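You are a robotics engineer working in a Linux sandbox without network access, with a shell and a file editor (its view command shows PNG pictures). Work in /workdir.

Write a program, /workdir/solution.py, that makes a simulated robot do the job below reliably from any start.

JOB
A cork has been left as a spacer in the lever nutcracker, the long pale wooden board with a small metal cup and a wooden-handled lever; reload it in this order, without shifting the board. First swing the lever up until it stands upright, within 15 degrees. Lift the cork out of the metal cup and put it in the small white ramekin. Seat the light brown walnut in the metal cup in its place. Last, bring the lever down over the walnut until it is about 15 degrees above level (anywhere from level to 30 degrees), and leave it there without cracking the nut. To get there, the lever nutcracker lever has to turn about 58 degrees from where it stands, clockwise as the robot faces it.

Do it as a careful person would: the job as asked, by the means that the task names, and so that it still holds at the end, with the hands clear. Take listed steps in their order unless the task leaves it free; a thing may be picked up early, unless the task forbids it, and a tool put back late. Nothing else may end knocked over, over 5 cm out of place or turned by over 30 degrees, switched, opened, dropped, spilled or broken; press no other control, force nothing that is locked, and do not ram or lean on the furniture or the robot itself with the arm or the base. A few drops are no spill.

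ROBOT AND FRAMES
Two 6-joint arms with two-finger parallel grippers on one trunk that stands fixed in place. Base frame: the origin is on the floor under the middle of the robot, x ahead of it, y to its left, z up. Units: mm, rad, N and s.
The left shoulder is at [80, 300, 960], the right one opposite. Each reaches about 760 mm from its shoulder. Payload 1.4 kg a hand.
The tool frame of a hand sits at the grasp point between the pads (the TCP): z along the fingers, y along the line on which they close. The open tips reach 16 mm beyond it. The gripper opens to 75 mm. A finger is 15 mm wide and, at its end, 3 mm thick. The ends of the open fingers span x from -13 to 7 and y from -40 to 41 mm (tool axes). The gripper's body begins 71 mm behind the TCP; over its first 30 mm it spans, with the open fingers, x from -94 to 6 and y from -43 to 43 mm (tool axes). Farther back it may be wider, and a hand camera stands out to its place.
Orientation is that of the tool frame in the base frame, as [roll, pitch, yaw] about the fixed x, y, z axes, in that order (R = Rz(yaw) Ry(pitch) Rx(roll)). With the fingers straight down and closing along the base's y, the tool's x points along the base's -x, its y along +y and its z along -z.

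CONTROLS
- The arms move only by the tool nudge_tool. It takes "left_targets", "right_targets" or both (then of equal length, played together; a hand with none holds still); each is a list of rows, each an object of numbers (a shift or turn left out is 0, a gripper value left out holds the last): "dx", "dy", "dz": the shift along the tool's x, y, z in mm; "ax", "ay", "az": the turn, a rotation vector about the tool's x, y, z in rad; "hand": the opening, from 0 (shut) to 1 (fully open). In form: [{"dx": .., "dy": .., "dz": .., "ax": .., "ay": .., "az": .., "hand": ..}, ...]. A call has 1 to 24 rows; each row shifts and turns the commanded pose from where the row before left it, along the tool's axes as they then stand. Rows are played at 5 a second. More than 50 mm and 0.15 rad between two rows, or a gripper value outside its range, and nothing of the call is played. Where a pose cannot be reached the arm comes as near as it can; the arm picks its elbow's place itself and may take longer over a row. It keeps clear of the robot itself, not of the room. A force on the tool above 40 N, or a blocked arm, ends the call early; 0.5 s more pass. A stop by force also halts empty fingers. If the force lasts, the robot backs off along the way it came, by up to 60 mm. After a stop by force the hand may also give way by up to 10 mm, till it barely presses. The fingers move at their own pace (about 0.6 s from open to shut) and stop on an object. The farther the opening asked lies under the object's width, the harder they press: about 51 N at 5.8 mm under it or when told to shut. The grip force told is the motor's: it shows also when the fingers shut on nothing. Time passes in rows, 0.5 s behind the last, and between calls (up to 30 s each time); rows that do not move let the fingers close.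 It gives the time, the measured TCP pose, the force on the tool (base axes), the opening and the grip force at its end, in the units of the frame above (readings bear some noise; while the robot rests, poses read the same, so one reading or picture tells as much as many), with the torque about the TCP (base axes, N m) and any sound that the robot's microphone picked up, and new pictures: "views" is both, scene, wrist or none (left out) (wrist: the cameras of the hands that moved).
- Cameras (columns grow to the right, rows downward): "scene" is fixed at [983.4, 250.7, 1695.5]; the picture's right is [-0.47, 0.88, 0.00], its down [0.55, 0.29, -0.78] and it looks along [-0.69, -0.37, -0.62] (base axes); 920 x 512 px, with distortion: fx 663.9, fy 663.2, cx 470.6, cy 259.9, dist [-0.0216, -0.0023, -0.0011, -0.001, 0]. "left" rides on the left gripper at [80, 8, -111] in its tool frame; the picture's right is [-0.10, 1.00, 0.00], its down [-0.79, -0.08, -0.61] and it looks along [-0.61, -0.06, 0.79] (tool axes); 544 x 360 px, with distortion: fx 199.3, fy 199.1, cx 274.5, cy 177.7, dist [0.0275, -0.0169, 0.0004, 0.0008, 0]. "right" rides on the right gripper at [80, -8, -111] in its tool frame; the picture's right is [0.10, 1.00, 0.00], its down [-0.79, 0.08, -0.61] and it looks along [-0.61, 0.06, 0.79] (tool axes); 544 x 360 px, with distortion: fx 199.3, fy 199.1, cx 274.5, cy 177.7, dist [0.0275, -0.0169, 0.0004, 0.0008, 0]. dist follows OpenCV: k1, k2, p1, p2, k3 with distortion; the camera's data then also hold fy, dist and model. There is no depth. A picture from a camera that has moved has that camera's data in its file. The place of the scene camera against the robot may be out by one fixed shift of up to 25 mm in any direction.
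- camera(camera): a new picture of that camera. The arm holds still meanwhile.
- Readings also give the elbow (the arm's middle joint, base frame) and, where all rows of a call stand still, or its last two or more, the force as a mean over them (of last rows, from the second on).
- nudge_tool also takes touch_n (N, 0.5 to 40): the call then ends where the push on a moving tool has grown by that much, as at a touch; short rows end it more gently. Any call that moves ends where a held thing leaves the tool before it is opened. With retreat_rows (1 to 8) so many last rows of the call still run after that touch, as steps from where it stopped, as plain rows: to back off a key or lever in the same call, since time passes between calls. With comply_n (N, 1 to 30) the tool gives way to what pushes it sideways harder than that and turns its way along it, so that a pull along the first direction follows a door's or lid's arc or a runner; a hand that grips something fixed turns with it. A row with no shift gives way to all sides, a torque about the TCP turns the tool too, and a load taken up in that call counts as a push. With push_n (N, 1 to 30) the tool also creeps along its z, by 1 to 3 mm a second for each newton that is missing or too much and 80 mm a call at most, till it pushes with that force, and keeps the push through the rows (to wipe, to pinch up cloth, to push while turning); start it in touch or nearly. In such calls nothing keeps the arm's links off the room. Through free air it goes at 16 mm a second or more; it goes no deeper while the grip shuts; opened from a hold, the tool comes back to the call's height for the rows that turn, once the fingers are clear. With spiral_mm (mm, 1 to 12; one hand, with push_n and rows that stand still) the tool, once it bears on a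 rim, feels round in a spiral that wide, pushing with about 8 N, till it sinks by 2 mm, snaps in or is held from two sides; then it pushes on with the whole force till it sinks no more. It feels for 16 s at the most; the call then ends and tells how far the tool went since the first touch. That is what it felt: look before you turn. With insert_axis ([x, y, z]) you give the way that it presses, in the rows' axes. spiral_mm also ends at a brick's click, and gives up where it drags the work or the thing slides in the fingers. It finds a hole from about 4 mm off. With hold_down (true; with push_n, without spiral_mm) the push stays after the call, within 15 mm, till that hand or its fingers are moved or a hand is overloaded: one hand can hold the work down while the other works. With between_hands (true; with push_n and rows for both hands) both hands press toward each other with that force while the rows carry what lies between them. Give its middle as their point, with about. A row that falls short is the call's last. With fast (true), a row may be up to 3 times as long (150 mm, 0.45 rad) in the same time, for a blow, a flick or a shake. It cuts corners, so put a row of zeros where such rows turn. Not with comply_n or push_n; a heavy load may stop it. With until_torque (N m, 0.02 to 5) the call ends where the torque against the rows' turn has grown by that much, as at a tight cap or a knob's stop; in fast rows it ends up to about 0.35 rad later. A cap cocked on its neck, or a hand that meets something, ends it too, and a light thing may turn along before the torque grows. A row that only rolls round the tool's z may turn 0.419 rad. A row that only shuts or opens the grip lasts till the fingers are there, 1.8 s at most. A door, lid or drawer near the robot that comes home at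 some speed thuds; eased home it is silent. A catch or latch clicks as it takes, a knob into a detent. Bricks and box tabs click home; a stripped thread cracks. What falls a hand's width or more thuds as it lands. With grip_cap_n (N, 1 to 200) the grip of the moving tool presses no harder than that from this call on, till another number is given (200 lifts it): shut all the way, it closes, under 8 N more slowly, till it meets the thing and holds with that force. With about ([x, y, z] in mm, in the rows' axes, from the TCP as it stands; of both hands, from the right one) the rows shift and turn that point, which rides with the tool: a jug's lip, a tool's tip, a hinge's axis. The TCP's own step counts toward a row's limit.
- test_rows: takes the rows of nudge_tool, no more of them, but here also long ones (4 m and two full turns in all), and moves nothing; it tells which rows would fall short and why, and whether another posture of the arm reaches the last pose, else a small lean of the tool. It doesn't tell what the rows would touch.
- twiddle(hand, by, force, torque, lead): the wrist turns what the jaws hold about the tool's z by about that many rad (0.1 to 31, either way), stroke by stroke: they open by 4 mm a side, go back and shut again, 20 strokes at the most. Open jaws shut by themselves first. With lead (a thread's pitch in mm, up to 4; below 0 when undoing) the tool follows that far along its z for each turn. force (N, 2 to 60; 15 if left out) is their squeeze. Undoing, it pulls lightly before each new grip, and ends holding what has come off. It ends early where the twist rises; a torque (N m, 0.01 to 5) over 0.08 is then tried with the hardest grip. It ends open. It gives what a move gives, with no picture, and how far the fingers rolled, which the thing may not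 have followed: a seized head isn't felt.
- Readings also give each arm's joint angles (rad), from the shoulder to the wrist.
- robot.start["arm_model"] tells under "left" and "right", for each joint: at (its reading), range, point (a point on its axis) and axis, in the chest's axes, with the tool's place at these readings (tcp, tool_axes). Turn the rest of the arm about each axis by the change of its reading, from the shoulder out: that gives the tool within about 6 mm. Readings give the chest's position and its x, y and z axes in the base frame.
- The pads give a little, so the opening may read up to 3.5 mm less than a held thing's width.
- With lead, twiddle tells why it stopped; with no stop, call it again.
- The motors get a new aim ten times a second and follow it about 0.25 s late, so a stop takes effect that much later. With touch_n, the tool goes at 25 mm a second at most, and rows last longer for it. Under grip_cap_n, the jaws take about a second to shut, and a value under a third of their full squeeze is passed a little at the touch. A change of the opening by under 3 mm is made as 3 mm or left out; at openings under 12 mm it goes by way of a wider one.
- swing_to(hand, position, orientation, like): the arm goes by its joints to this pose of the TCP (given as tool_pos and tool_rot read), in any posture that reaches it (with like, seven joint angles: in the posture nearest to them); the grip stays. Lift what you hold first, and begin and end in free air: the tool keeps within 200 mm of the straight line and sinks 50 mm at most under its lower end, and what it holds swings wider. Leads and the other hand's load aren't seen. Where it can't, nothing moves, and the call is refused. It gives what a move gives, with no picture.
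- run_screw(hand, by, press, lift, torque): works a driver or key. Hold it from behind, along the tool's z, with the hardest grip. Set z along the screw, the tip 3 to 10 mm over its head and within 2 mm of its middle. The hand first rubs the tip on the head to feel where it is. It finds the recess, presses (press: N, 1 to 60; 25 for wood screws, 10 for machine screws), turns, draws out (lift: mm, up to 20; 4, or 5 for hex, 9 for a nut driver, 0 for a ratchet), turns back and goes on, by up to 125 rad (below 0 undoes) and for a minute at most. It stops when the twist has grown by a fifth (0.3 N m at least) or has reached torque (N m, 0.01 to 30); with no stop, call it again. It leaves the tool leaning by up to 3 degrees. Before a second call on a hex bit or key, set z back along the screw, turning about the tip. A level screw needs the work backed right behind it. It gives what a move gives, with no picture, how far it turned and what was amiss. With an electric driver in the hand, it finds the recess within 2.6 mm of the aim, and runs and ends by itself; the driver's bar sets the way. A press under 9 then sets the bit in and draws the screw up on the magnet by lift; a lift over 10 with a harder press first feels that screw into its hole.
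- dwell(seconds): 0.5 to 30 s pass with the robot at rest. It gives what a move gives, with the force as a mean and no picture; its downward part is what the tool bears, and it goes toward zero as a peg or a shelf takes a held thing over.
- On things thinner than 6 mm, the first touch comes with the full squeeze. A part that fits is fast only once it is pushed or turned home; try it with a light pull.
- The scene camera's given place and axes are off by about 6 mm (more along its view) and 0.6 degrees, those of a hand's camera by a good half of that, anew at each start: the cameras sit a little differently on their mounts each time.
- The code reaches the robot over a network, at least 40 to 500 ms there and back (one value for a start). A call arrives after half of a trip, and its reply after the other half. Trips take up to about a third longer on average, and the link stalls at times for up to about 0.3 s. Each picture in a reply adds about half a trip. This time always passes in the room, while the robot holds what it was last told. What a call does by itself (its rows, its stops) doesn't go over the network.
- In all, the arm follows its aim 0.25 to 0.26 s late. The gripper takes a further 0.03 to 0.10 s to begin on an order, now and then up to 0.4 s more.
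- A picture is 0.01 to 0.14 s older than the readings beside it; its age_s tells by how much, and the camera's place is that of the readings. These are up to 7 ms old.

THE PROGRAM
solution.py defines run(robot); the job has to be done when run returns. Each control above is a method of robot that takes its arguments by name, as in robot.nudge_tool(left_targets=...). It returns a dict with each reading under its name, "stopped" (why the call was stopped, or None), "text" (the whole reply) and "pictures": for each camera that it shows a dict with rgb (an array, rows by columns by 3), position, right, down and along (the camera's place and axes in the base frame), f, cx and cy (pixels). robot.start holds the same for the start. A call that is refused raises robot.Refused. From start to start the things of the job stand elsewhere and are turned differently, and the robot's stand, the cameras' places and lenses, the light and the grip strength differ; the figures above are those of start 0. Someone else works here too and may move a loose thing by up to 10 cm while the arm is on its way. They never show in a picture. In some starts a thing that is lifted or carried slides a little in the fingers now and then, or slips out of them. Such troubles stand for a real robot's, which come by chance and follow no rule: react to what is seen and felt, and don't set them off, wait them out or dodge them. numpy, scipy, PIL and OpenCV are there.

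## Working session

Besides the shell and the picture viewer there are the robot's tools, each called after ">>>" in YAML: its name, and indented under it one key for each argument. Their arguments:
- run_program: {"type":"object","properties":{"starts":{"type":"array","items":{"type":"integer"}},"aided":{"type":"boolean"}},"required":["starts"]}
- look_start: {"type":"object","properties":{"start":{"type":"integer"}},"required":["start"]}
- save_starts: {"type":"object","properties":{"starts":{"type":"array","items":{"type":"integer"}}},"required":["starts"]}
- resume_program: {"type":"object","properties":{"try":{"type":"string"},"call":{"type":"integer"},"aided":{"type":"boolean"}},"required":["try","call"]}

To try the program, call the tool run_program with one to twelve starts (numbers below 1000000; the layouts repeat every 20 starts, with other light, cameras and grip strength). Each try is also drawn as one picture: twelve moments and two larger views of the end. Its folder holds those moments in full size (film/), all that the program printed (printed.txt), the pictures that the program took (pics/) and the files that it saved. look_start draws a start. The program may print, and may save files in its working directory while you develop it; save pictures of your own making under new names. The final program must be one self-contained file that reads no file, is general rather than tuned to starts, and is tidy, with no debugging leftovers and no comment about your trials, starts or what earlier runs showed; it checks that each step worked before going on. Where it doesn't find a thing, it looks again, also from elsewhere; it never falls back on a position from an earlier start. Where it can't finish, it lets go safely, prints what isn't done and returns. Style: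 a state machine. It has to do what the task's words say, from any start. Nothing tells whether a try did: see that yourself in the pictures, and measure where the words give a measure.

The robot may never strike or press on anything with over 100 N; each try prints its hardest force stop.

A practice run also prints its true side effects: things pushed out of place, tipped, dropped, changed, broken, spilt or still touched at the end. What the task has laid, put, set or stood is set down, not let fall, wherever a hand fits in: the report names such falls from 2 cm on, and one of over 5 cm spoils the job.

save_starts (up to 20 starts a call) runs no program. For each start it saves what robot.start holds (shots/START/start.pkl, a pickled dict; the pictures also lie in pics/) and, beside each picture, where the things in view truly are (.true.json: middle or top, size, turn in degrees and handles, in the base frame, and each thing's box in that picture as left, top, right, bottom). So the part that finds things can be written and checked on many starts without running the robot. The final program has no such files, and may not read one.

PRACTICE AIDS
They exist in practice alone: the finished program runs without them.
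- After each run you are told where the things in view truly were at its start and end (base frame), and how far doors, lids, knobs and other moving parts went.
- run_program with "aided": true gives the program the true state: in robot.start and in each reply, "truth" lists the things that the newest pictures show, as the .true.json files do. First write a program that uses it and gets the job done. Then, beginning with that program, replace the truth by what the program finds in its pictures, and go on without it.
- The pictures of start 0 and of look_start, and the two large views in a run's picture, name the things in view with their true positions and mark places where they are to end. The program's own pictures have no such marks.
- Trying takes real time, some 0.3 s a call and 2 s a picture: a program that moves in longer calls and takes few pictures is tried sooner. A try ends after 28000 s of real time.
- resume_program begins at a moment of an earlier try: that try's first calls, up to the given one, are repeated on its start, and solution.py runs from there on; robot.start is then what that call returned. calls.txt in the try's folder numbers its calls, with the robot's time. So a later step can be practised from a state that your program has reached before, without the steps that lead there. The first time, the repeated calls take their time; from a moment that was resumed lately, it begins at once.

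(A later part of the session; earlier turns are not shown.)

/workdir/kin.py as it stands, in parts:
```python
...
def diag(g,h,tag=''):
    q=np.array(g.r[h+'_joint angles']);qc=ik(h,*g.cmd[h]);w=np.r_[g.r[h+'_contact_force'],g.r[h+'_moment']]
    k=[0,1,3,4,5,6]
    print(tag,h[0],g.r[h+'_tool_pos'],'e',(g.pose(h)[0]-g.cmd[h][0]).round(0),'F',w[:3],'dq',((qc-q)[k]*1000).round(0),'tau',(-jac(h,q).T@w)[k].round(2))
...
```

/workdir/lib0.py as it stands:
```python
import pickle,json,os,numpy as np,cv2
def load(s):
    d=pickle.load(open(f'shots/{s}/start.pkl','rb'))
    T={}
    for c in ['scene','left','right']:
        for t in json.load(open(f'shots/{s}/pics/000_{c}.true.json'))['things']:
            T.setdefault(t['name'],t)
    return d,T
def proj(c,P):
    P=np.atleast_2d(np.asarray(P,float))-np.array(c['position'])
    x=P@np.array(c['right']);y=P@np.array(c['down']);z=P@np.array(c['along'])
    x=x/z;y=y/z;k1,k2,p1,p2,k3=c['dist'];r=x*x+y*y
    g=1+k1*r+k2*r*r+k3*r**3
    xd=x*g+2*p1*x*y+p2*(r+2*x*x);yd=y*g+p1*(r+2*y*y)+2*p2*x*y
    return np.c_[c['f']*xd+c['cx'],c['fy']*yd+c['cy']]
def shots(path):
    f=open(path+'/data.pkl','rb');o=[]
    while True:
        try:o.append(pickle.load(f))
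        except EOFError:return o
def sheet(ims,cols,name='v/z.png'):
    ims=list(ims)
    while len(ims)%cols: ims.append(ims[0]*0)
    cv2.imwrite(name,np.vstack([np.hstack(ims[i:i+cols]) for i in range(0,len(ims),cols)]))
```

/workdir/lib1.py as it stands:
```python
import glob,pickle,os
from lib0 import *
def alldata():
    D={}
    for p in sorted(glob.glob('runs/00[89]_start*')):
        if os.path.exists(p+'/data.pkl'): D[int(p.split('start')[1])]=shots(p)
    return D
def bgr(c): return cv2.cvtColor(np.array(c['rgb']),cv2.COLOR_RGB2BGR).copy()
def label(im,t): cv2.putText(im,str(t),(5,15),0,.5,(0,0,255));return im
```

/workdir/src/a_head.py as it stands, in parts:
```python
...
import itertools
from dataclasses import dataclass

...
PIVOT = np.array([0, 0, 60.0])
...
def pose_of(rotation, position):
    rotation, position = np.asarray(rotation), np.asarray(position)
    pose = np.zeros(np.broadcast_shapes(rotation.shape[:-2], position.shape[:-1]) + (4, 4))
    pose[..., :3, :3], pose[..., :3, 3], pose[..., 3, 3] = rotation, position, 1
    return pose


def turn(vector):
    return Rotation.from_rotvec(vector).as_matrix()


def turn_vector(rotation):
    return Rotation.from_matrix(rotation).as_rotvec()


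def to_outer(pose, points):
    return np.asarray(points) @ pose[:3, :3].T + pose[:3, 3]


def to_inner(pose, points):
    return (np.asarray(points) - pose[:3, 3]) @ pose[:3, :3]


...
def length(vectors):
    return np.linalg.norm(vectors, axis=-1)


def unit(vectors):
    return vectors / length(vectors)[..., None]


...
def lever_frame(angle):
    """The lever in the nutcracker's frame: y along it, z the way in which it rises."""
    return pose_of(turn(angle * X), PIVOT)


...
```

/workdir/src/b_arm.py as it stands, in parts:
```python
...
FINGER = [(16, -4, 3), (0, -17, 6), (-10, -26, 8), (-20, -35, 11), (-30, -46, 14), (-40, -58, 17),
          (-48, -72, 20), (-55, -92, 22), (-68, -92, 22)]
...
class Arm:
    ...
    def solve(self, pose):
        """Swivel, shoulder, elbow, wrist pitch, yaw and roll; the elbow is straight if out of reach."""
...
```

View /workdir/v/z.png

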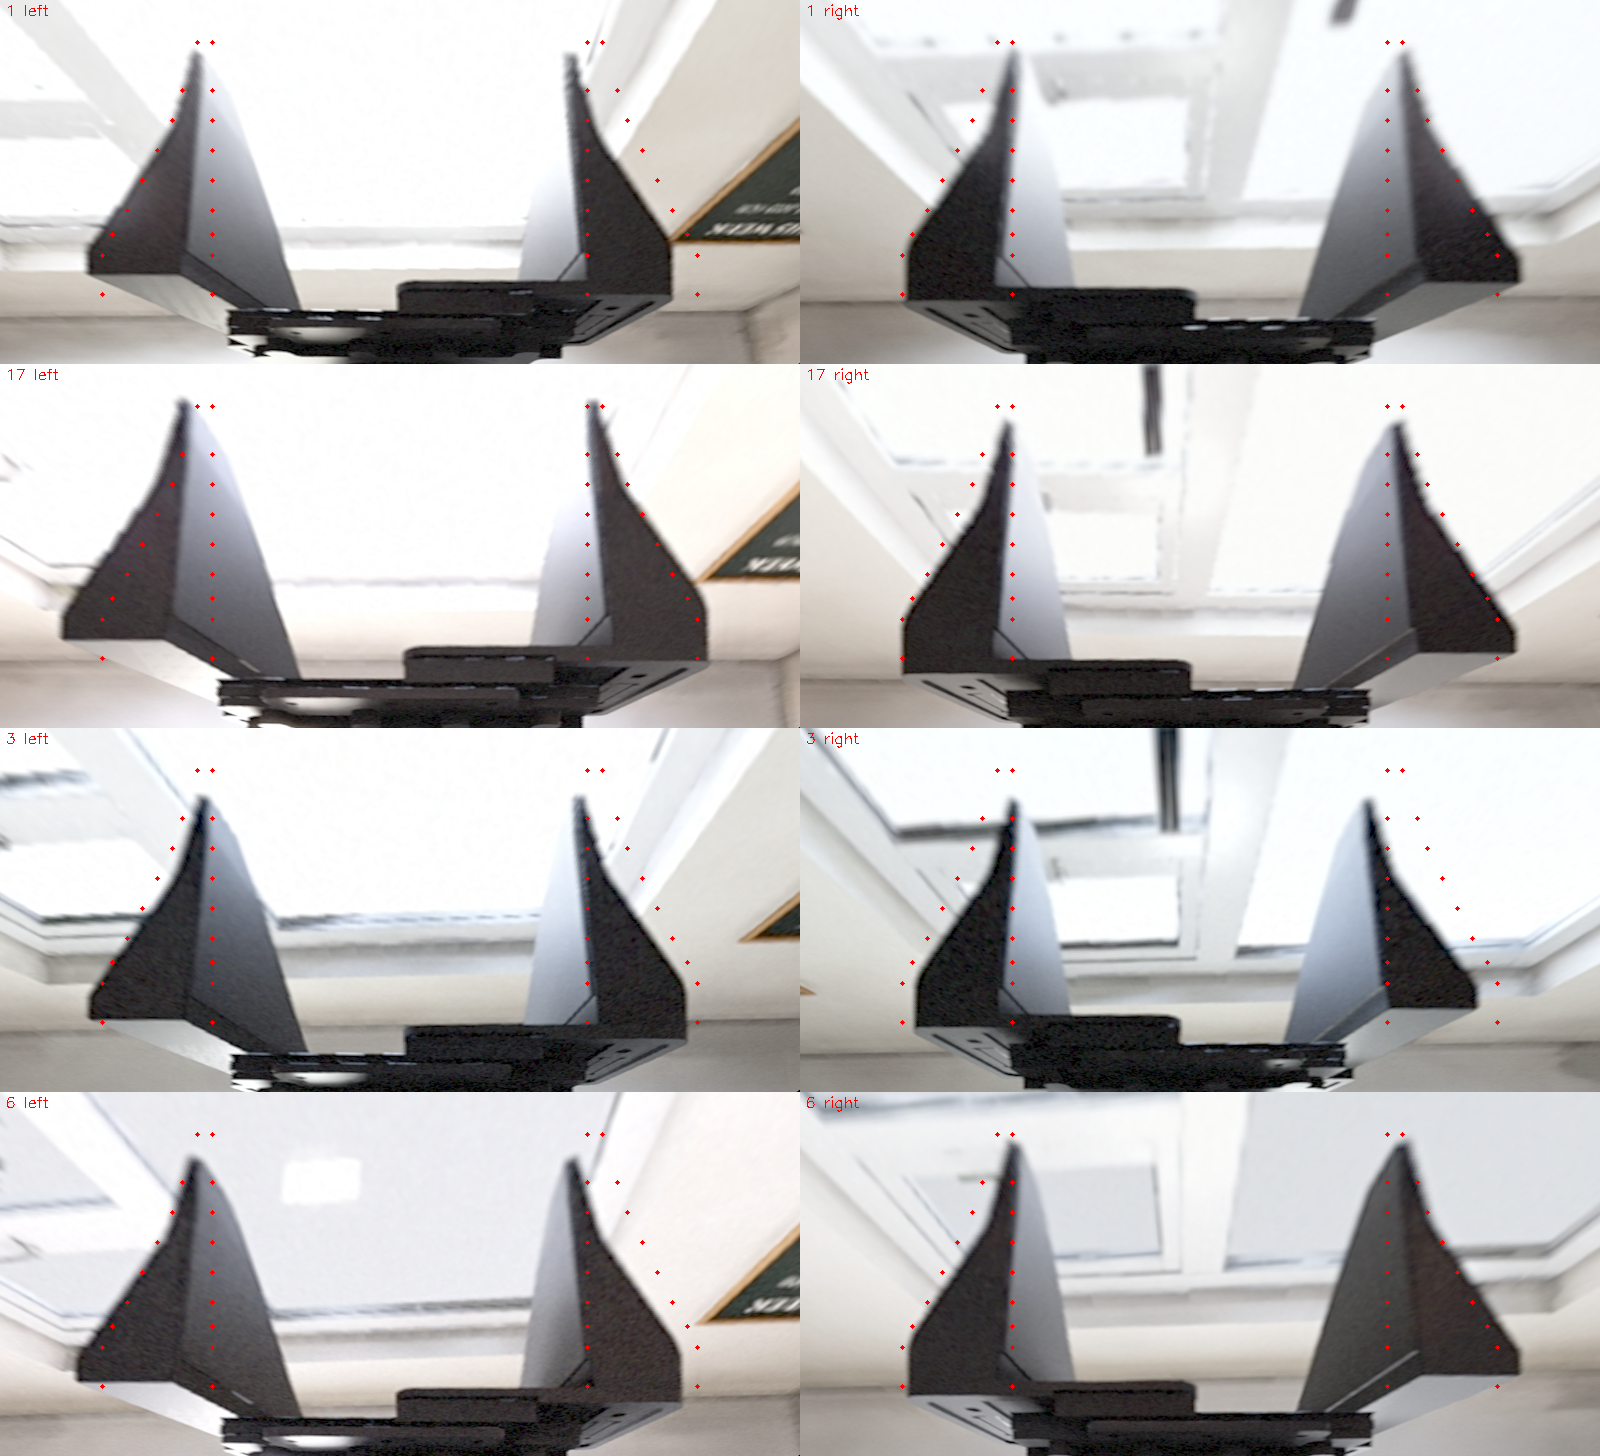

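```bash
cd /workdir && cp -r src src_v1 && cat > src/c_vision.py <<'E'
# ---------------------------------------------------------------- seeing

@dataclass(eq=False)
class Part:
    """A convex solid: a box, swept by a disc across its z and then by a ball."""
    name: str
    finish: str
    pose: np.ndarray
    half: np.ndarray
    radius: float = 0.0
    rounding: float = 0.0

    def distance(self, points):
        beyond = np.abs(to_inner(self.pose, points)) - self.half
        section = np.stack([length(np.maximum(beyond[..., :2], 0)) - self.radius, beyond[..., 2]], -1)
        return length(np.maximum(section, 0)) + np.minimum(section.max(-1), 0) - self.rounding

    def outline(self, eye, count):
        """Points spread over the silhouette as it is seen from eye, and their outward normals."""
        eye = to_inner(self.pose, eye)
        bounds = self.half + self.radius * (X + Y)
        sight = unit(np.clip(eye, -bounds, bounds) - eye)
        across = unit(np.cross(sight, np.eye(3)[np.abs(sight).argmin()]))
        angles = np.linspace(0, 2 * np.pi, 73)[:, None] + 0.01
        normals = sideways = np.cos(angles) * across + np.sin(angles) * np.cross(sight, across)
        for _ in range(4):
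            rays = (self.half * np.sign(normals) + self.radius * unit(normals * [1, 1, 0])
                    + self.rounding * normals - eye)
            normals = unit(sideways - ((sideways * rays).sum(1) / (rays @ sight))[:, None] * sight)
        way = np.r_[0, np.cumsum(length(np.diff(unit(rays), axis=0)) + 1e-9)]
        marks = (np.arange(count) + [[0.4], [0.6]]) / count * way[-1]
        nearness = np.interp(marks, way, 1 / length(rays))[..., None]
        before, after = np.stack([np.interp(marks, way, column) for column in unit(rays).T], -1) / nearness
        return to_outer(self.pose, eye + (before + after) / 2), unit(np.cross(after, before)) @ self.pose[:3, :3].T


@dataclass(eq=False)
class Body:
    """Parts that move together. Its place is given in its parent's frame, or else in the base frame."""
    parts: list
    place: np.ndarray
    parent: "Body" = None

    @property
    def pose(self):
        return self.parent.pose @ self.place if self.parent else self.place

    def solids(self):
        return [replace(part, pose=self.pose @ part.pose) for part in self.parts]


class View:
    """A picture, taken by a camera that is mounted on a body."""

    def __init__(self, picture, carrier, mount):
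        self.carrier, self.mount = carrier, mount
        self.focal = np.array([picture["f"], picture.get("fy", picture["f"])])
        self.centre = np.array([picture["cx"], picture["cy"]])
        self.distortion = picture.get("dist", np.zeros(5))
        rgb = cv2.GaussianBlur(np.asarray(picture["rgb"], np.float32), (0, 0), 0.6)
        usual = rgb[(rgb.min(-1) > 40) & (rgb.max(-1) < 240)]
        self.rgb = rgb / np.median(usual / usual.mean(1, keepdims=True), 0)

    @property
    def pose(self):
        return self.carrier.pose @ self.mount

    @property
    def eye(self):
        return self.pose[:3, 3]

    def pixels(self, points):
        local = to_inner(self.pose, points)
        x, y = np.moveaxis(local[..., :2] / np.maximum(local[..., 2:], 1), -1, 0)
        k1, k2, p1, p2, k3 = self.distortion
        square = np.minimum(x * x + y * y, 3)
        gain = 1 + square * (k1 + square * (k2 + square * k3)) + 2 * np.clip(p1 * y + p2 * x, -0.1, 0.1)
        return np.stack([x * gain + p2 * square, y * gain + p1 * square], -1) * self.focal + self.centre

    def hull(self, points):
        return cv2.convexHull(np.round(np.clip(self.pixels(points), -9999, 9999)).astype(np.int32))

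    def hide(self, points):
        """Blank out what lies behind the convex hull of some points."""
        mask = cv2.fillConvexPoly(np.zeros(self.rgb.shape[:2], np.uint8), self.hull(points), 1)
        self.rgb[cv2.dilate(mask, np.ones((5, 5), np.uint8)) > 0] = np.nan

    def colours(self, points):
        """Red, green and blue at points of space; not a number where they are not to be seen."""
        pixels = self.pixels(points).astype(np.float32).reshape(-1, points.shape[-2], 2)
        colours = cv2.remap(self.rgb, pixels, None, cv2.INTER_LINEAR, borderValue=(np.nan,) * 3)
        return colours.reshape(points.shape)


def edge_strength(finish, inside, outside):
    """How well a step between two colours fits the edge of a thing with this finish."""
    red, green, blue = np.moveaxis(np.nan_to_num(np.sqrt(inside + 30) - np.sqrt(outside + 30)), -1, 0)
    light, warmth = (red + green + blue) / 3, red - blue
    if finish == "wood":
        return warmth + 0.15 * np.abs(light)
    if finish == "white":
        return 0.5 * light + 0.5 * warmth
    if finish == "black":
        return -light
    return 0.4 * np.abs(light) + 0.5 * np.abs(warmth)


def contrast(view, finish, points, normals, reach):
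    """The mean support, from -1 to 1, that a picture gives to an outline, sampled reach to each side."""
    strength = edge_strength(finish, view.colours(points - reach * normals), view.colours(points + reach * normals))
    return np.tanh(strength / 1.2).mean(-1)


def grid(first, second):
    return np.array(list(itertools.product(first, second)), float)


FINGERTIP = np.array([4.0, 38.5, 16.0])
# The outer edge of a finger's front from its tip on, as tool y and z.
FINGER_EDGE = np.array([[1.0, -1], [2.0, -6], [3.2, -12], [4.6, -18], [6.5, -24], [9.5, -30], [12.7, -36]])


def find_fingertips(view):
    """The directions from the camera to the tips of the open fingers, and how clearly they show."""
    rays, supports = [], []
    for side in (-1, 1):
        plane = np.array([side * Y, Z])
        tip = FINGERTIP * [1, side, 1]
        edge = np.vstack([FINGER_EDGE, [[-1, -1], [-0.9, -5]], [[0, 0]] * 3])
        outward = np.vstack([[[1, 0.3]] * len(FINGER_EDGE), [[-1, 0]] * 2, [[0, 1.5], [0, 2.5], [0, 4]]])
        shifts = grid(np.arange(-12, 12, 0.2), np.arange(-22, 22, 0.4)) @ plane
        points = tip + shifts[:, None] + edge @ plane
        inside, outside = (view.colours(to_outer(view.carrier.pose, points + way * outward @ plane)) for way in (-1, 1))
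        support = edge_strength("black", inside, outside).mean(-1)
        rays.append(unit(tip + shifts[support.argmax()] - view.mount[:3, 3]))
        supports.append(support.max())
    return np.array(rays), min(supports)


def true_mount(view):
    """The camera's pose on the hand, shifted so that it sees the fingertips where they are."""
    rays, support = find_fingertips(view)
    across = np.eye(3) - rays[:, :, None] * rays[:, None]
    tips = FINGERTIP * [[1, -1, 1], [1, 1, 1]]
    return pose_of(view.mount[:3, :3], np.linalg.solve(across.sum(0), np.einsum("nij,nj->i", across, tips))), support
E
sed -i 's/^from dataclasses import dataclass/from dataclasses import dataclass, replace/' src/a_head.py
python - <<'E'
s=open('/workdir/src/a_head.py').read()
s=s.replace("return vectors / length(vectors)[..., None]","return vectors / np.maximum(length(vectors), 1e-12)[..., None]")
open('/workdir/src/a_head.py','w').write(s)
E
cat >> lib1.py <<'E'
np.set_printoptions(suppress=True,precision=1,linewidth=200)
for f in ('a_head','b_arm','c_vision'): exec(open(f'src/{f}.py').read())
def toolpose(r,k): return pose_of(Rotation.from_euler('xyz',r[k+'_tool_rot']).as_matrix(),r[k+'_tool_pos'])
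def campose(c): return pose_of(np.column_stack([c['right'],c['down'],c['along']]),c['position'])
def mkview(r,k,mount=None):
    P=toolpose(r,k);c=r['pictures'][k]
    return View(c,Body([],P),np.linalg.inv(P)@campose(c) if mount is None else mount)
E
cat > /tmp/a.py <<'E'
import sys;sys.path.insert(0,'/workdir')
from lib1 import *
D=alldata();ims=[];A=[]
for s,S in D.items():
    for k in ('left','right'):
        V=[mkview(S[i][1],k) for i in range(3)];o=[]
        vm=mkview(S[0][1],k);vm.rgb=np.max([v.rgb for v in V],0)
        for v in V+[vm]:
            m,sp=true_mount(v);o.append(f'{m[:3,3]-v.mount[:3,3]} {sp:.1f}')
        A.append(m[:3,3]-v.mount[:3,3])
        print(s,k,*o);vm.mount=m
        for sd in(-1,1):
            u=vm.pixels(to_outer(vm.carrier.pose,FINGERTIP*[1,sd,1]))
            im=cv2.resize(cv2.getRectSubPix(np.clip(vm.rgb[...,::-1],0,255).astype('u1'),(31,31),tuple(u)),None,fx=5,fy=5,interpolation=cv2.INTER_CUBIC);cv2.circle(im,(77,77),2,(0,0,255),-1);ims.append(label(im,f'{s}{k}'))
print(np.mean(A,0),np.std(A,0))
sheet(ims,8)
E
python /tmp/a.py
```

```text
1 left [-3.4  2.1 13.3] 4.6 [-2.8  3.4 11.6] 4.4 [-1.6  5.6 -1.9] 2.3 [-3.4  2.1 13.5] 4.7
1 right [-5.6 -1.  15. ] 4.0 [-5.3 -1.9 12.5] 4.1 [-3.  -1.7  4.2] 3.9 [-5.8 -0.6 16.2] 4.1
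17 left [-9.3  1.2 17.5] 5.2 [-9.6  1.2 17.4] 4.7 [-6.7  1.9  3.9] 3.6 [-9.3  1.2 17.5] 5.2
17 right [-4.   0.7 10.5] 5.3 [-8.1  2.  25.6] 3.8 [-8.6  4.4 23.9] 2.6 [-4.7  1.3 12.9] 5.4
7 left [-10.7  -4.4  14.4] 5.6 [-14.5  -0.6  28.4] 4.5 [-12.7  -6.7  20.6] 3.2 [-10.7  -4.3  14.2] 5.6
7 right [-5.5  1.5  9.5] 5.5 [-7.3 -1.8 16.4] 4.3 [-3.6 -0.8  0.4] 2.0 [-5.8  1.3  9.8] 5.5
10 left [-5.  -5.6 14. ] 5.3 [-5.2 -4.8 15.1] 4.5 [-10.3  -9.1  27. ] 3.6 [-4.8 -5.4 13.2] 5.7
10 right [-7.5  1.4 16.5] 4.6 [-7.2 -1.5 15.9] 4.2 [-6.3 -2.5 11.7] 1.7 [-6.6  0.4 13.6] 4.7
13 left [0.3 2.8 5.7] 4.6 [-3.5  0.7 19.7] 4.0 [0.6 2.8 3.9] 2.9 [-1.4  3.6 11.2] 4.6
13 right [-7.6  5.3 16.1] 4.1 [-10.7   5.6  27.2] 3.4 [-4.9  1.8  5.2] 2.3 [-5.3  2.1  6. ] 4.3
14 left [-6.5  1.8  4.7] 4.7 [-7.   2.3  5.5] 4.5 [-15.5  -4.3  35.7] 2.4 [-7.9 -0.3 11.7] 4.8
14 right [1.1 1.1 8.7] 5.2 [-3.4  4.3 20.8] 3.8 [ 3.3  1.  -0.8] 3.9 [1.1 1.1 8.7] 5.3
15 left [-4.6 -2.9  5.6] 5.2 [-8.2 -3.4 19.4] 3.9 [-2.7 -1.1 -1.8] 3.2 [-3.4 -1.4  0.4] 5.1
15 right [-2.7  4.6 11.3] 5.3 [-3.9  3.8 17. ] 4.9 [-1.   3.3  5. ] 2.3 [-2.4  4.2 10.4] 5.4
16 left [-6.7  1.4 14.5] 3.8 [-6.6  1.3 15.5] 3.8 [-11.5  -5.1  28. ] 1.9 [-6.7  1.4 14.5] 4.0
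16 right [-2.8 -2.5 15. ] 4.9 [-2.6 -3.2 14.3] 4.5 [11.   6.7  1.1] 2.8 [-2.6 -2.4 14.1] 4.9
19 left [-7.4 -2.8 17.8] 5.1 [-8.5 -1.8 21.5] 4.6 [-9.5 -3.  24.6] 2.7 [-7.3 -2.6 17.7] 5.2
19 right [-6.4  0.3 13.8] 5.0 [-6.3 -0.  13.1] 4.3 [-3.3 -0.6  1.7] 4.0 [-6.2  0.1 13.5] 5.3
3 left [-1.7  0.7 10.3] 5.9 [-1.2  1.4  9.5] 4.9 [-5.4 -2.7 21.8] 3.4 [-1.9  0.5 11. ] 5.9
3 right [1.8 0.6 7.4] 5.5 [ 0.7  1.  11.5] 4.9 [4.  0.9 0.3] 1.8 [ 1.2  1.6 10.4] 5.8
6 left [-1.1  3.5  5.8] 5.4 [-5.7  2.2 21.5] 4.4 [-7.3 -2.3 23.9] 2.7 [-1.1  3.6  6. ] 5.5
6 right [-3.2 -1.5  3.6] 4.7 [-8.5 -0.9 24.8] 4.1 [-8.8 -1.1 25. ] 2.0 [-3.2 -1.5  3.6] 4.7
8 left [-8.4 -0.6  8.2] 4.3 [-9.3 -1.1 15.4] 4.2 [-11.7  -6.1  19.6] 2.6 [-8.3 -0.5  8.3] 4.8
8 right [-4.2 -0.1 13.2] 5.2 [-6.6 -1.3 21.4] 4.0 [-6.3  1.  18.7] 2.1 [-4.6 -0.  14.1] 5.4
[-4.6  0.2 11.4] [3.  2.3 4.1]
```

View /workdir/v/z.png

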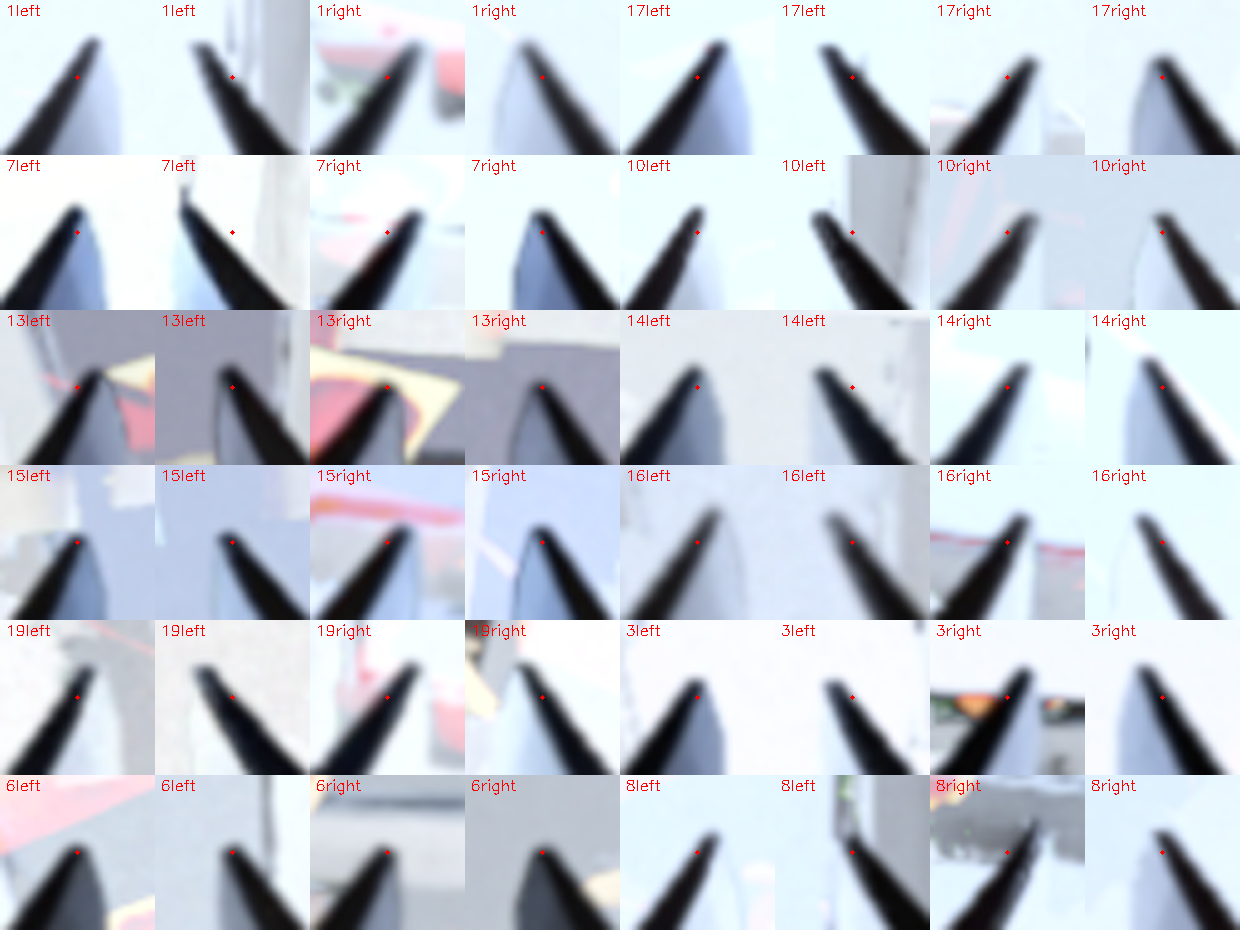

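```bash
cd /workdir && python - <<'E'
s=open('src/c_vision.py').read()
s=s[:s.index('FINGERTIP = ')]+'''FINGERTIPS = np.array([[4.0, -38.5, 16.0], [4.0, 38.5, 16.0]])


def true_mount(views):
    """The camera's pose on the hand, shifted so that it sees the open fingers' tips where they are.

    The brightest of several pictures leaves only the fingers dark; each ends in the tip of a wedge.
    """
    mount = views[0].mount
    patch = (grid(np.arange(22, -28, -0.4), np.arange(-15, 15, 0.25)) @ [Z, Y]).reshape(125, 120, 3)
    rays = []
    for tip in FINGERTIPS:
        light = np.max([view.colours(to_outer(view.carrier.pose, tip + patch)).mean(-1) for view in views], 0)
        dark = (light < 0.5 * (light.min() + np.median(light[:60]))).astype(np.uint8)
        dark = cv2.morphologyEx(dark, cv2.MORPH_OPEN, cv2.getStructuringElement(cv2.MORPH_ELLIPSE, (5, 5)))
        labels = cv2.connectedComponents(dark)[1]
        wedge = patch[labels == labels[-1, light[-1].argmin()]]
        rays.append(unit(tip + wedge[:12].mean(0) - mount[:3, 3]))
    across = np.array([np.eye(3) - np.outer(ray, ray) for ray in rays])
    return pose_of(mount[:3, :3], np.linalg.solve(across.sum(0), np.einsum("nij,nj->i", across, FINGERTIPS)))
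'''
open('src/c_vision.py','w').write(s)
E
cat > /tmp/a.py <<'E'
import sys;sys.path.insert(0,'/workdir')
from lib1 import *
D=alldata();ims=[];A=[]
for s,S in D.items():
    for k in ('left','right'):
        V=[mkview(S[i][1],k) for i in range(3)];o=[]
        vm=mkview(S[0][1],k);vm.rgb=np.max([v.rgb for v in V],0)
        for vs in (V[:1],V[1:],V):
            m=true_mount(vs);o.append(f'{m[:3,3]-vm.mount[:3,3]}')
        A.append(m[:3,3]-vm.mount[:3,3])
        print(s,k,*o);vm.mount=m
        for t in FINGERTIPS:
            u=vm.pixels(to_outer(vm.carrier.pose,t))
            im=cv2.resize(cv2.getRectSubPix(np.clip(vm.rgb[...,::-1],0,255).astype('u1'),(31,31),tuple(u)),None,fx=4,fy=4,interpolation=cv2.INTER_CUBIC);cv2.circle(im,(62,62),2,(0,0,255),-1);ims.append(label(im,f'{s}{k}'))
print(np.mean(A[::2],0),np.mean(A[1::2],0),np.std(A,0))
sheet(ims,12)
E
python /tmp/a.py
```

```text
1 left [-1.3  3.6  2. ] [-1.9  3.3 -0.5] [-1.2  3.6  1.6]
1 right [-4.4 -1.3  7.1] [-4.5 -1.5  6.6] [-4.5 -1.3  7.2]
17 left [-7.7  1.7  7. ] [-7.2  1.6  5.1] [-7.6  1.8  6.8]
17 right [-4.2 -0.3  7.9] [ 2.   4.1 -7.2] [-4.  -0.2  7.5]
7 left [-8.7 -1.   3.7] [-6.3  0.6 -2.2] [-8.8 -1.   3.8]
7 right [-4.9 -0.4  3.2] [-5.3 -0.7  3.3] [-4.7 -0.3  2.8]
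10 left [-3.4 -3.4  5.9] [-7.8 -2.8  4.7] [-3.4 -3.4  5.9]
10 right [-6.3 -0.9  9.4] [-6.3 -1.   8.2] [-6.2 -0.9  9.3]
13 left [-0.3  2.8  5.8] [-1.2  2.7  7.1] [-0.3  2.9  5.6]
13 right [-5.7  2.4  6.2] [-5.8  2.   6.4] [-5.7  2.3  6.4]
14 left [-7.2  2.   5.9] [-7.4  2.3  5.5] [-7.2  2.   5.9]
14 right [2.1 1.1 1.6] [-0.8  1.9  0.6] [2.1 1.1 1.6]
15 left [-3.6 -1.  -0.6] [-3.7 -1.2 -0.9] [-3.6 -1.  -0.7]
15 right [-2.2  3.5  6.6] [-2.4  3.3  6.9] [-2.2  3.4  6.7]
16 left [-5.8  1.6  7.5] [-7.   1.7  6.9] [-5.8  1.6  7.5]
16 right [-1.2 -2.2  6.3] [-1.8 -2.7  6.1] [-1.1 -2.3  5.8]
19 left [-6.1 -1.3  9.1] [-6.5 -1.7  9.7] [-6.2 -1.3  9.1]
19 right [-4.6 -0.5  3.1] [-4.4 -0.5  4.2] [-4.6 -0.5  3. ]
3 left [-1.5  2.1  7. ] [-1.9  1.8  7.9] [-1.7  2.2  7.6]
3 right [3.  1.6 0.8] [2.1 0.9 1.6] [3.  1.6 0.8]
6 left [-2.1  3.7  6.7] [ 17.3  -6.5 -36. ] [-2.1  3.7  6.7]
6 right [-4.2 -1.2  5.1] [-5.1 -1.5  4. ] [-4.4 -1.4  5.3]
8 left [-9.2 -1.8  6.2] [-8.  -1.   2.5] [-8.4 -1.3  4.8]
8 right [-4.2 -1.6  8.7] [-5.4 -1.9  9.3] [-4.4 -1.6  8.7]
[-4.7  0.8  5.4] [-3.  -0.   5.4] [3.  2.  2.6]
```

View /workdir/v/z.png

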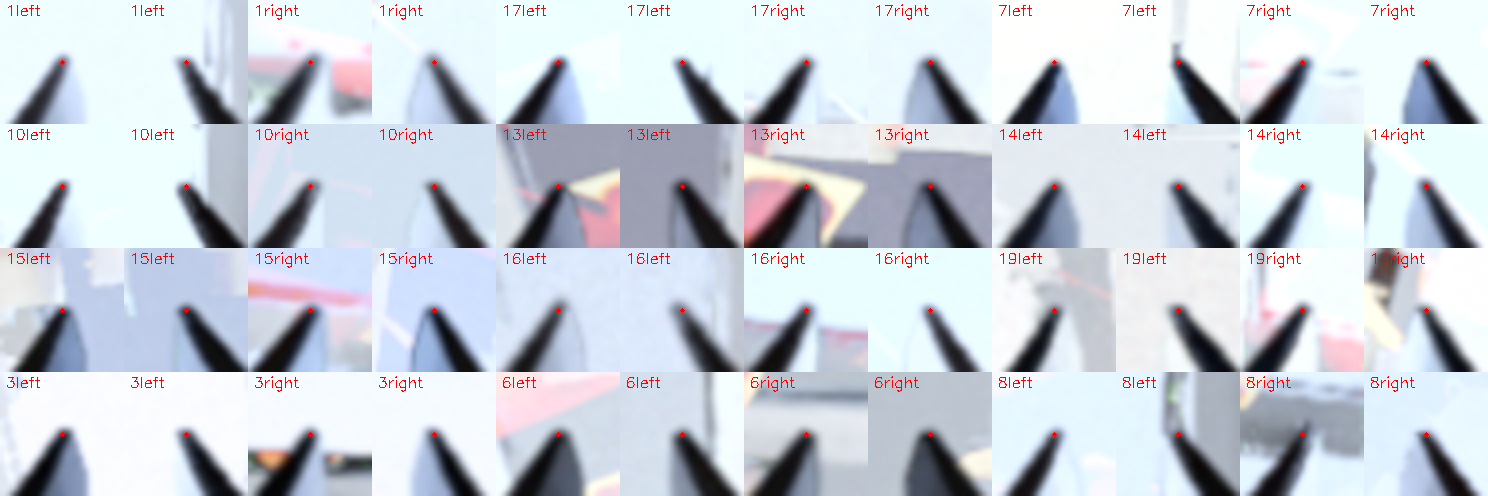

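```bash
cd /workdir && sed -i 's/^FINGERTIPS = .*/FINGERTIPS = np.array([[7.0, -39.0, 12.0], [7.0, 39.0, 12.0]])/' src/c_vision.py && cat >> src/c_vision.py <<'E'


def hide_hand(view, opening):
    """Blank out the fingers and the gripper's body in a picture of their own camera."""
    for side in (-1, 1):
        finger = [(x, side * (opening / 2 + y), z) for z, back, thickness in FINGER
                  for x in (back, FINGER_FRONT) for y in (0, 1.25 * thickness)]
        for first in range(0, len(finger) - 4, 4):
            view.hide(to_outer(view.carrier.pose, finger[first:first + 8]))
    view.hide(to_outer(view.carrier.pose, list(itertools.product((-94, 6), (-47, 47), (-61, -120)))))


def open_outlines(view, bodies):
    """For each part of the bodies: its body, the part, and the stretch of its outline that nothing covers."""
    parts = [(body, part) for body in bodies for part in body.solids()]
    outlines = [part.outline(view.eye, 120 if part.name == "board" else 40) for _, part in parts]
    for (body, part), (points, normals) in zip(parts, outlines):
        rays = points - view.eye
        seen = np.isfinite(view.colours(points)[:, 0])
        for (_, other), (_, other_normals) in zip(parts, outlines):
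            behind = seen & ((unit(rays) @ other_normals.T).max(1) < 0.005)
            if other is not part and behind.any():
                nearer = points[behind] - np.geomspace(0.02, 0.9, 60)[:, None, None] * rays[behind]
                seen[behind] = other.distance(nearer).min(0) > 2
        if seen.any():
            yield body, part, points[seen], normals[seen]


def edge_profiles(view, part, points, normals, offsets):
    """Edge strength at offsets (in pixels) along each normal."""
    pixel = length(points - view.eye)[:, None, None] / view.focal[0] * normals[:, None]
    spots = points[:, None] + offsets[:, None] * pixel
    return np.maximum(edge_strength(part.finish, view.colours(spots - pixel), view.colours(spots + pixel)), 0)


def motion_gains(body, points, normals):
    """How far points move along their normals for each shift and turn of a body, in its own axes."""
    local, directions = to_inner(body.pose, points), normals @ body.pose[:3, :3]
    return np.hstack([directions, np.cross(local, directions)])


def fit(views, bodies, plays, blurs=(10, 7, 5, 3.5, 2.5, 1.7, 1.2, 1.0, 1.0)):
    """Move bodies and cameras until the outlines lie on the pictures' edges, from coarse to fine.

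    plays gives, for each body that may move, how unsure its three shifts and three turns are.
    """
    movers = list(plays)
    starts = [body.place for body in movers]
    spread = np.concatenate([plays[body] for body in movers])
    state = np.zeros(len(spread))
    for blur in blurs:
        offsets = np.arange(-3 * blur - 2, 3 * blur + 2.1, 0.5)
        profiles, gains = [], []
        for view in views:
            for body, part, points, normals in open_outlines(view, bodies):
                signs = [(mover in (body, body.parent)) - (mover is view.carrier) for mover in movers]
                gain = np.hstack([sign * motion_gains(mover, points, normals) for sign, mover in zip(signs, movers)])
                gains.append(gain * spread * view.focal[0] / length(points - view.eye)[:, None])
                profiles.append(edge_profiles(view, part, points, normals, offsets) ** 2)
        if not profiles:
            return
        profiles, gains = np.vstack(profiles), np.vstack(gains)
        profiles /= profiles.sum(1, keepdims=True) + 2
        step = np.zeros(len(state))
        for _ in range(12):
            belief = profiles * np.exp(-0.5 * ((offsets - (gains @ step)[:, None]) / blur) ** 2)
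            total = belief.sum(1) + 1e-9
            weighted = gains.T * total / (total + 0.15) / (2 * blur ** 2)
            step = np.linalg.solve(weighted @ gains + np.eye(len(state)), weighted @ (belief @ offsets / total) - state)
        state += step
        for body, start, motion in zip(movers, starts, (state * spread).reshape(-1, 6)):
            body.place = start @ pose_of(turn(motion[3:]), motion[:3])


def support(view, bodies):
    """For each part in sight: the share of its open outline that lies on an edge, and that outline's points."""
    shares = {}
    for _, part, points, normals in open_outlines(view, bodies):
        profiles = edge_profiles(view, part, points, normals, np.arange(-3.5, 3.6, 0.5))
        on_edge = (np.abs(profiles.argmax(1) - 7) <= 3) & (profiles.max(1) > 0.4)
        shares[part.name] = on_edge.mean(), len(points)
    return shares


def placed(x, y, z, rotation=np.eye(3)):
    return pose_of(rotation, [x, y, z])


def rounded_box(name, finish, pose, half, rounding):
    return Part(name, finish, pose, np.array(half) - rounding, 0.0, rounding)


def cylinder(name, finish, pose, radius, height, rounding=1.0):
    return Part(name, finish, pose, (height / 2 - rounding) * Z, radius - rounding, rounding)


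CRACKER_PARTS = [rounded_box("board", "wood", placed(0, 118, 10), [45, 147.5, 10], 5),
                 rounded_box("near cheek", "metal", placed(-15, 0, 44), [4, 15, 26], 2),
                 rounded_box("far cheek", "metal", placed(15, 0, 44), [4, 15, 26], 2),
                 cylinder("cup", "metal", placed(0, 38, 25.5), 21, 11)]
LEVER_PARTS = [rounded_box("bar", "metal", placed(0, 80, 0), [9, 85, 5], 1),
               cylinder("handle", "wood", placed(0, 215, 0, turn(np.pi / 2 * X)), 12, 100)]
THING_PARTS = {"cork": cylinder("cork", "wood", np.eye(4), 10.75, 40),
               "walnut": Part("walnut", "wood", np.eye(4), np.zeros(3), 0.0, 15.5),
               "ramekin": cylinder("ramekin", "white", np.eye(4), 42.5, 45, 2)}
E
cat >> lib1.py <<'E'
def truthworld(T):
    L=T['lever nutcracker lever'];cr=Body(CRACKER_PARTS,pose_of(turn(np.radians(T['lever nutcracker']['yaw']+180)*Z),np.array(L['pivot'])-PIVOT))
    lv=Body(LEVER_PARTS,lever_frame(np.radians(-L['now'])),cr)
    th={n:Body([THING_PARTS[n]],pose_of(np.eye(3),T[m]['centre'])) for n,m in (('cork','bottle cork'),('walnut','walnut'),('ramekin','ramekin'))}
    return cr,lv,th
def draw(v,c,bodies,k=1):
    im=cv2.resize(bgr(c),None,fx=k,fy=k,interpolation=cv2.INTER_CUBIC)
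    for b,p,P,N in open_outlines(v,bodies):
        for u in v.pixels(P): cv2.circle(im,tuple(int(x) for x in np.round((u+.5)*k-.5)),1,(255,0,255) if p.finish!='metal' else (0,255,0),-1)
    return im
def mounts(S): return {k:true_mount([mkview(S[i][1],k) for i in range(3)]) for k in('left','right')}
E
cat > t_fit.py <<'E'
from lib1 import *
import time,sys
D=alldata();out=[];t0=time.time()
for s,S in D.items():
    M=mounts(S);ims=[]
    for i,(tag,r,T) in enumerate(S):
        for k,c in r['pictures'].items():
            if k=='scene' or i==0:continue
            v=mkview(r,k,M[k]);hide_hand(v,r[k+'_width']);cr,lv,th=truthworld(T);B=[cr,lv,*th.values()];P=v.carrier.place
            fit([v],B,{v.carrier:[7,7,7,.05,.05,.05],lv:[0,0,0,.01,0,0]})
            Q=v.carrier.place;sp=support(v,B);out.append((s,i,tag,k,P,Q,sp,M[k]))
            ims.append(label(draw(v,c,B),f"{s} {tag} {k} {Q[:3,3]-P[:3,3]} {np.degrees(turn_vector(P[:3,:3].T@Q[:3,:3]))} {sp.get('board',(0,))[0]:.2f}"))
    sheet(ims[:12],3,f'v/f{s}a.png');sheet(ims[12:24],3,f'v/f{s}b.png')
pickle.dump(out,open('v/fits.pkl','wb'));print(len(out),time.time()-t0)
E
python t_fit.py
```

```text
246 35.597745418548584
```

View /workdir/v/f10b.png

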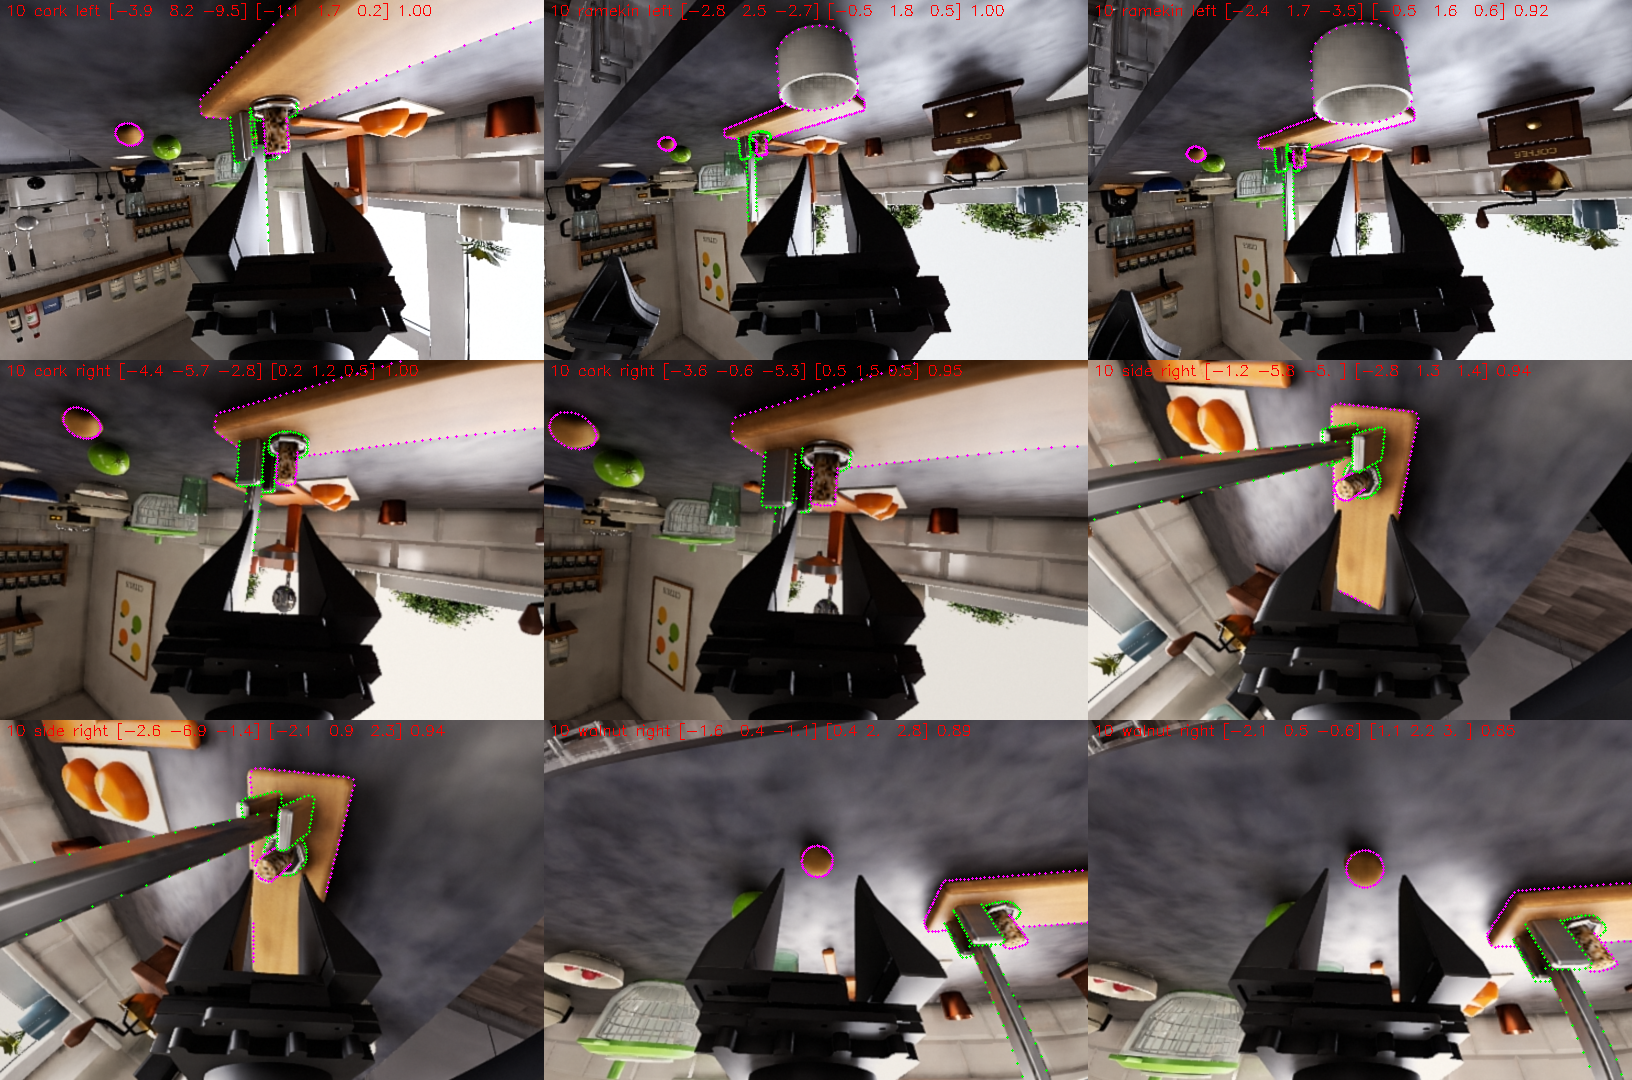

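```bash
cd /workdir && cat > t_shape.py <<'E'
from lib1 import *
D=alldata();F=pickle.load(open('v/fits.pkl','rb'))
p0=dict(bw=45,bl=147.5,by=118,btop=20,bbot=0,br=5,cx=15,ct=4,cw=15,cy=0,ctop=70,cupr=21,cuptop=31,cupbot=20,cupround=1,barw=9,bart=5,barz=0,hr=12,h0=165,h1=265,hz=0,corkr=10.75,corktop=20,wr=15.5,rr=42.5,rtop=22.5,rbot=-22.5,rround=2)
if os.path.exists('v/shape.pkl'): p0=pickle.load(open('v/shape.pkl','rb'))
def parts(p):
    g=type('o',(),p)
    return ([rounded_box("board","wood",placed(0,g.by,(g.btop+g.bbot)/2),[g.bw,g.bl,(g.btop-g.bbot)/2],g.br),
      rounded_box("near cheek","metal",placed(-g.cx,g.cy,(18+g.ctop)/2),[g.ct,g.cw,(g.ctop-18)/2],2),rounded_box("far cheek","metal",placed(g.cx,g.cy,(18+g.ctop)/2),[g.ct,g.cw,(g.ctop-18)/2],2),
      cylinder("cup","metal",placed(0,38,(g.cuptop+g.cupbot)/2),g.cupr,g.cuptop-g.cupbot,g.cupround)],
     [rounded_box("bar","metal",placed(0,80,g.barz),[g.barw,85,g.bart],1),cylinder("handle","wood",placed(0,(g.h0+g.h1)/2,g.hz,turn(np.pi/2*X)),g.hr,g.h1-g.h0)],
     {"cork":cylinder("cork","wood",placed(0,0,(g.corktop-20)/2),g.corkr,g.corktop+20),"walnut":Part("walnut","wood",np.eye(4),np.zeros(3),0.,g.wr),"ramekin":cylinder("ramekin","white",placed(0,0,(g.rtop+g.rbot)/2),g.rr,g.rtop-g.rbot,g.rround)})
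def flat(p):
    a,b,c=parts(p);return {x.name:x for x in a+b+list(c.values())}
def h(part,n):
    m=n@part.pose[:3,:3];return np.abs(m)@part.half+part.radius*length(m[:,:2])+part.rounding+n@part.pose[:3,3]
keys=list(p0);V=[]
for s,i,tag,k,P,Q,sp,M in F:
    if sp.get('board',(0,))[0]<.6: print('skip',s,i,tag,k,sp.get('board'));continue
    _,r,T=D[s][i];v=mkview(r,k,M);hide_hand(v,r[k+'_width']);v.carrier.place=Q;V.append((v,T,P))
for it in range(8):
    CRACKER_PARTS[:],LEVER_PARTS[:],tp=parts(p0);THING_PARTS.update(tp);base=flat(p0);alt=[flat({**p0,k:p0[k]+1}) for k in keys]
    H=np.eye(len(keys))*3.;b=np.zeros(len(keys));keep=[];tot=0
    for v,T,P in V:
        cr,lv,th=truthworld(T);G=[];Gs=[];R=[];W=[];o=np.arange(-5,5.1,.5)
        for body,part,pts,N in open_outlines(v,[cr,lv,*th.values()]):
            sc=v.focal[0]/length(pts-v.eye)[:,None];n=N@body.pose[:3,:3]
            G.append(-motion_gains(v.carrier,pts,N)*sc);Gs.append(np.array([h(a[part.name],n)-h(base[part.name],n) for a in alt]).T*sc)
            pr=edge_profiles(v,part,pts,N,o)**2;pr/=pr.sum(1,keepdims=True)+2;be=pr*np.exp(-.5*(o/1.5)**2);t=be.sum(1)+1e-9;R.append(be@o/t);W.append(t/(t+.15))
        G,Gs,R,W=np.vstack(G),np.vstack(Gs),np.hstack(R),np.hstack(W);A=G.T*W@G+np.diag(1/np.array([7,7,7,.05,.05,.05])**2);C=G.T*W@Gs;a=G.T*W@R
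        H+=Gs.T*W@Gs-C.T@np.linalg.solve(A,C);b+=Gs.T*W@R-C.T@np.linalg.solve(A,a);keep.append((v,A,C,a));tot+=W.mean()
    d=np.linalg.solve(H,b)
    for k,x in zip(keys,d):p0[k]+=x
    p0['cupround']=np.clip(p0['cupround'],1,4);p0['rround']=np.clip(p0['rround'],1,8)
    for v,A,C,a in keep:
        m=np.linalg.solve(A,a-C@d);v.carrier.place=v.carrier.place@pose_of(turn(m[3:]),m[:3])
    print(tot/len(V))
print({k:round(float(x),1) for k,x in p0.items()});pickle.dump(p0,open('v/shape.pkl','wb'))
E
python t_shape.py
```

```text
skip 1 5 postlever right None
skip 17 1 calib left (np.float64(0.5483870967741935), 31)
skip 17 5 postlever right None
skip 7 1 calib right None
skip 7 5 postlever right None
skip 7 10 walnut left (np.float64(0.55), 40)
skip 10 1 calib right None
skip 10 1 calib left None
skip 10 5 postlever right None
skip 13 5 postlever right None
skip 14 1 calib left (np.float64(0.0), 1)
skip 14 5 postlever right None
skip 15 5 postlever right None
skip 16 1 calib left None
skip 16 5 postlever right None
skip 19 1 calib left None
skip 19 5 postlever right None
skip 19 14 cork right (np.float64(0.3493975903614458), 83)
skip 3 1 calib right None
skip 3 1 calib left None
skip 3 5 postlever right None
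skip 3 12 walnut left (np.float64(0.4722222222222222), 36)
skip 6 1 calib right None
skip 6 4 prelever left (np.float64(0.5742574257425742), 101)
skip 6 5 postlever right None
skip 8 1 calib right None
skip 8 1 calib left None
skip 8 5 postlever right None
0.7348849048007825
0.7454668820762852
0.7504940820902847
0.7524078062486277
0.7531807142300737
0.7533573026723539
0.7534011107785245
0.7533101095373816
{'bw': 45.4, 'bl': 146.8, 'by': 118.6, 'btop': 22.7, 'bbot': 3.9, 'br': 7.3, 'cx': 15.1, 'ct': 4.8, 'cw': 14.3, 'cy': 1.7, 'ctop': 68.0, 'cupr': 20.0, 'cuptop': 28.9, 'cupbot': 23.7, 'cupround': 1.5, 'barw': 8.0, 'bart': 5.3, 'barz': -0.5, 'hr': 11.1, 'h0': 156.7, 'h1': 263.1, 'hz': -0.3, 'corkr': 10.1, 'corktop': 19.9, 'wr': 15.5, 'rr': 41.1, 'rtop': 24.7, 'rbot': -21.3, 'rround': 1.0}
```

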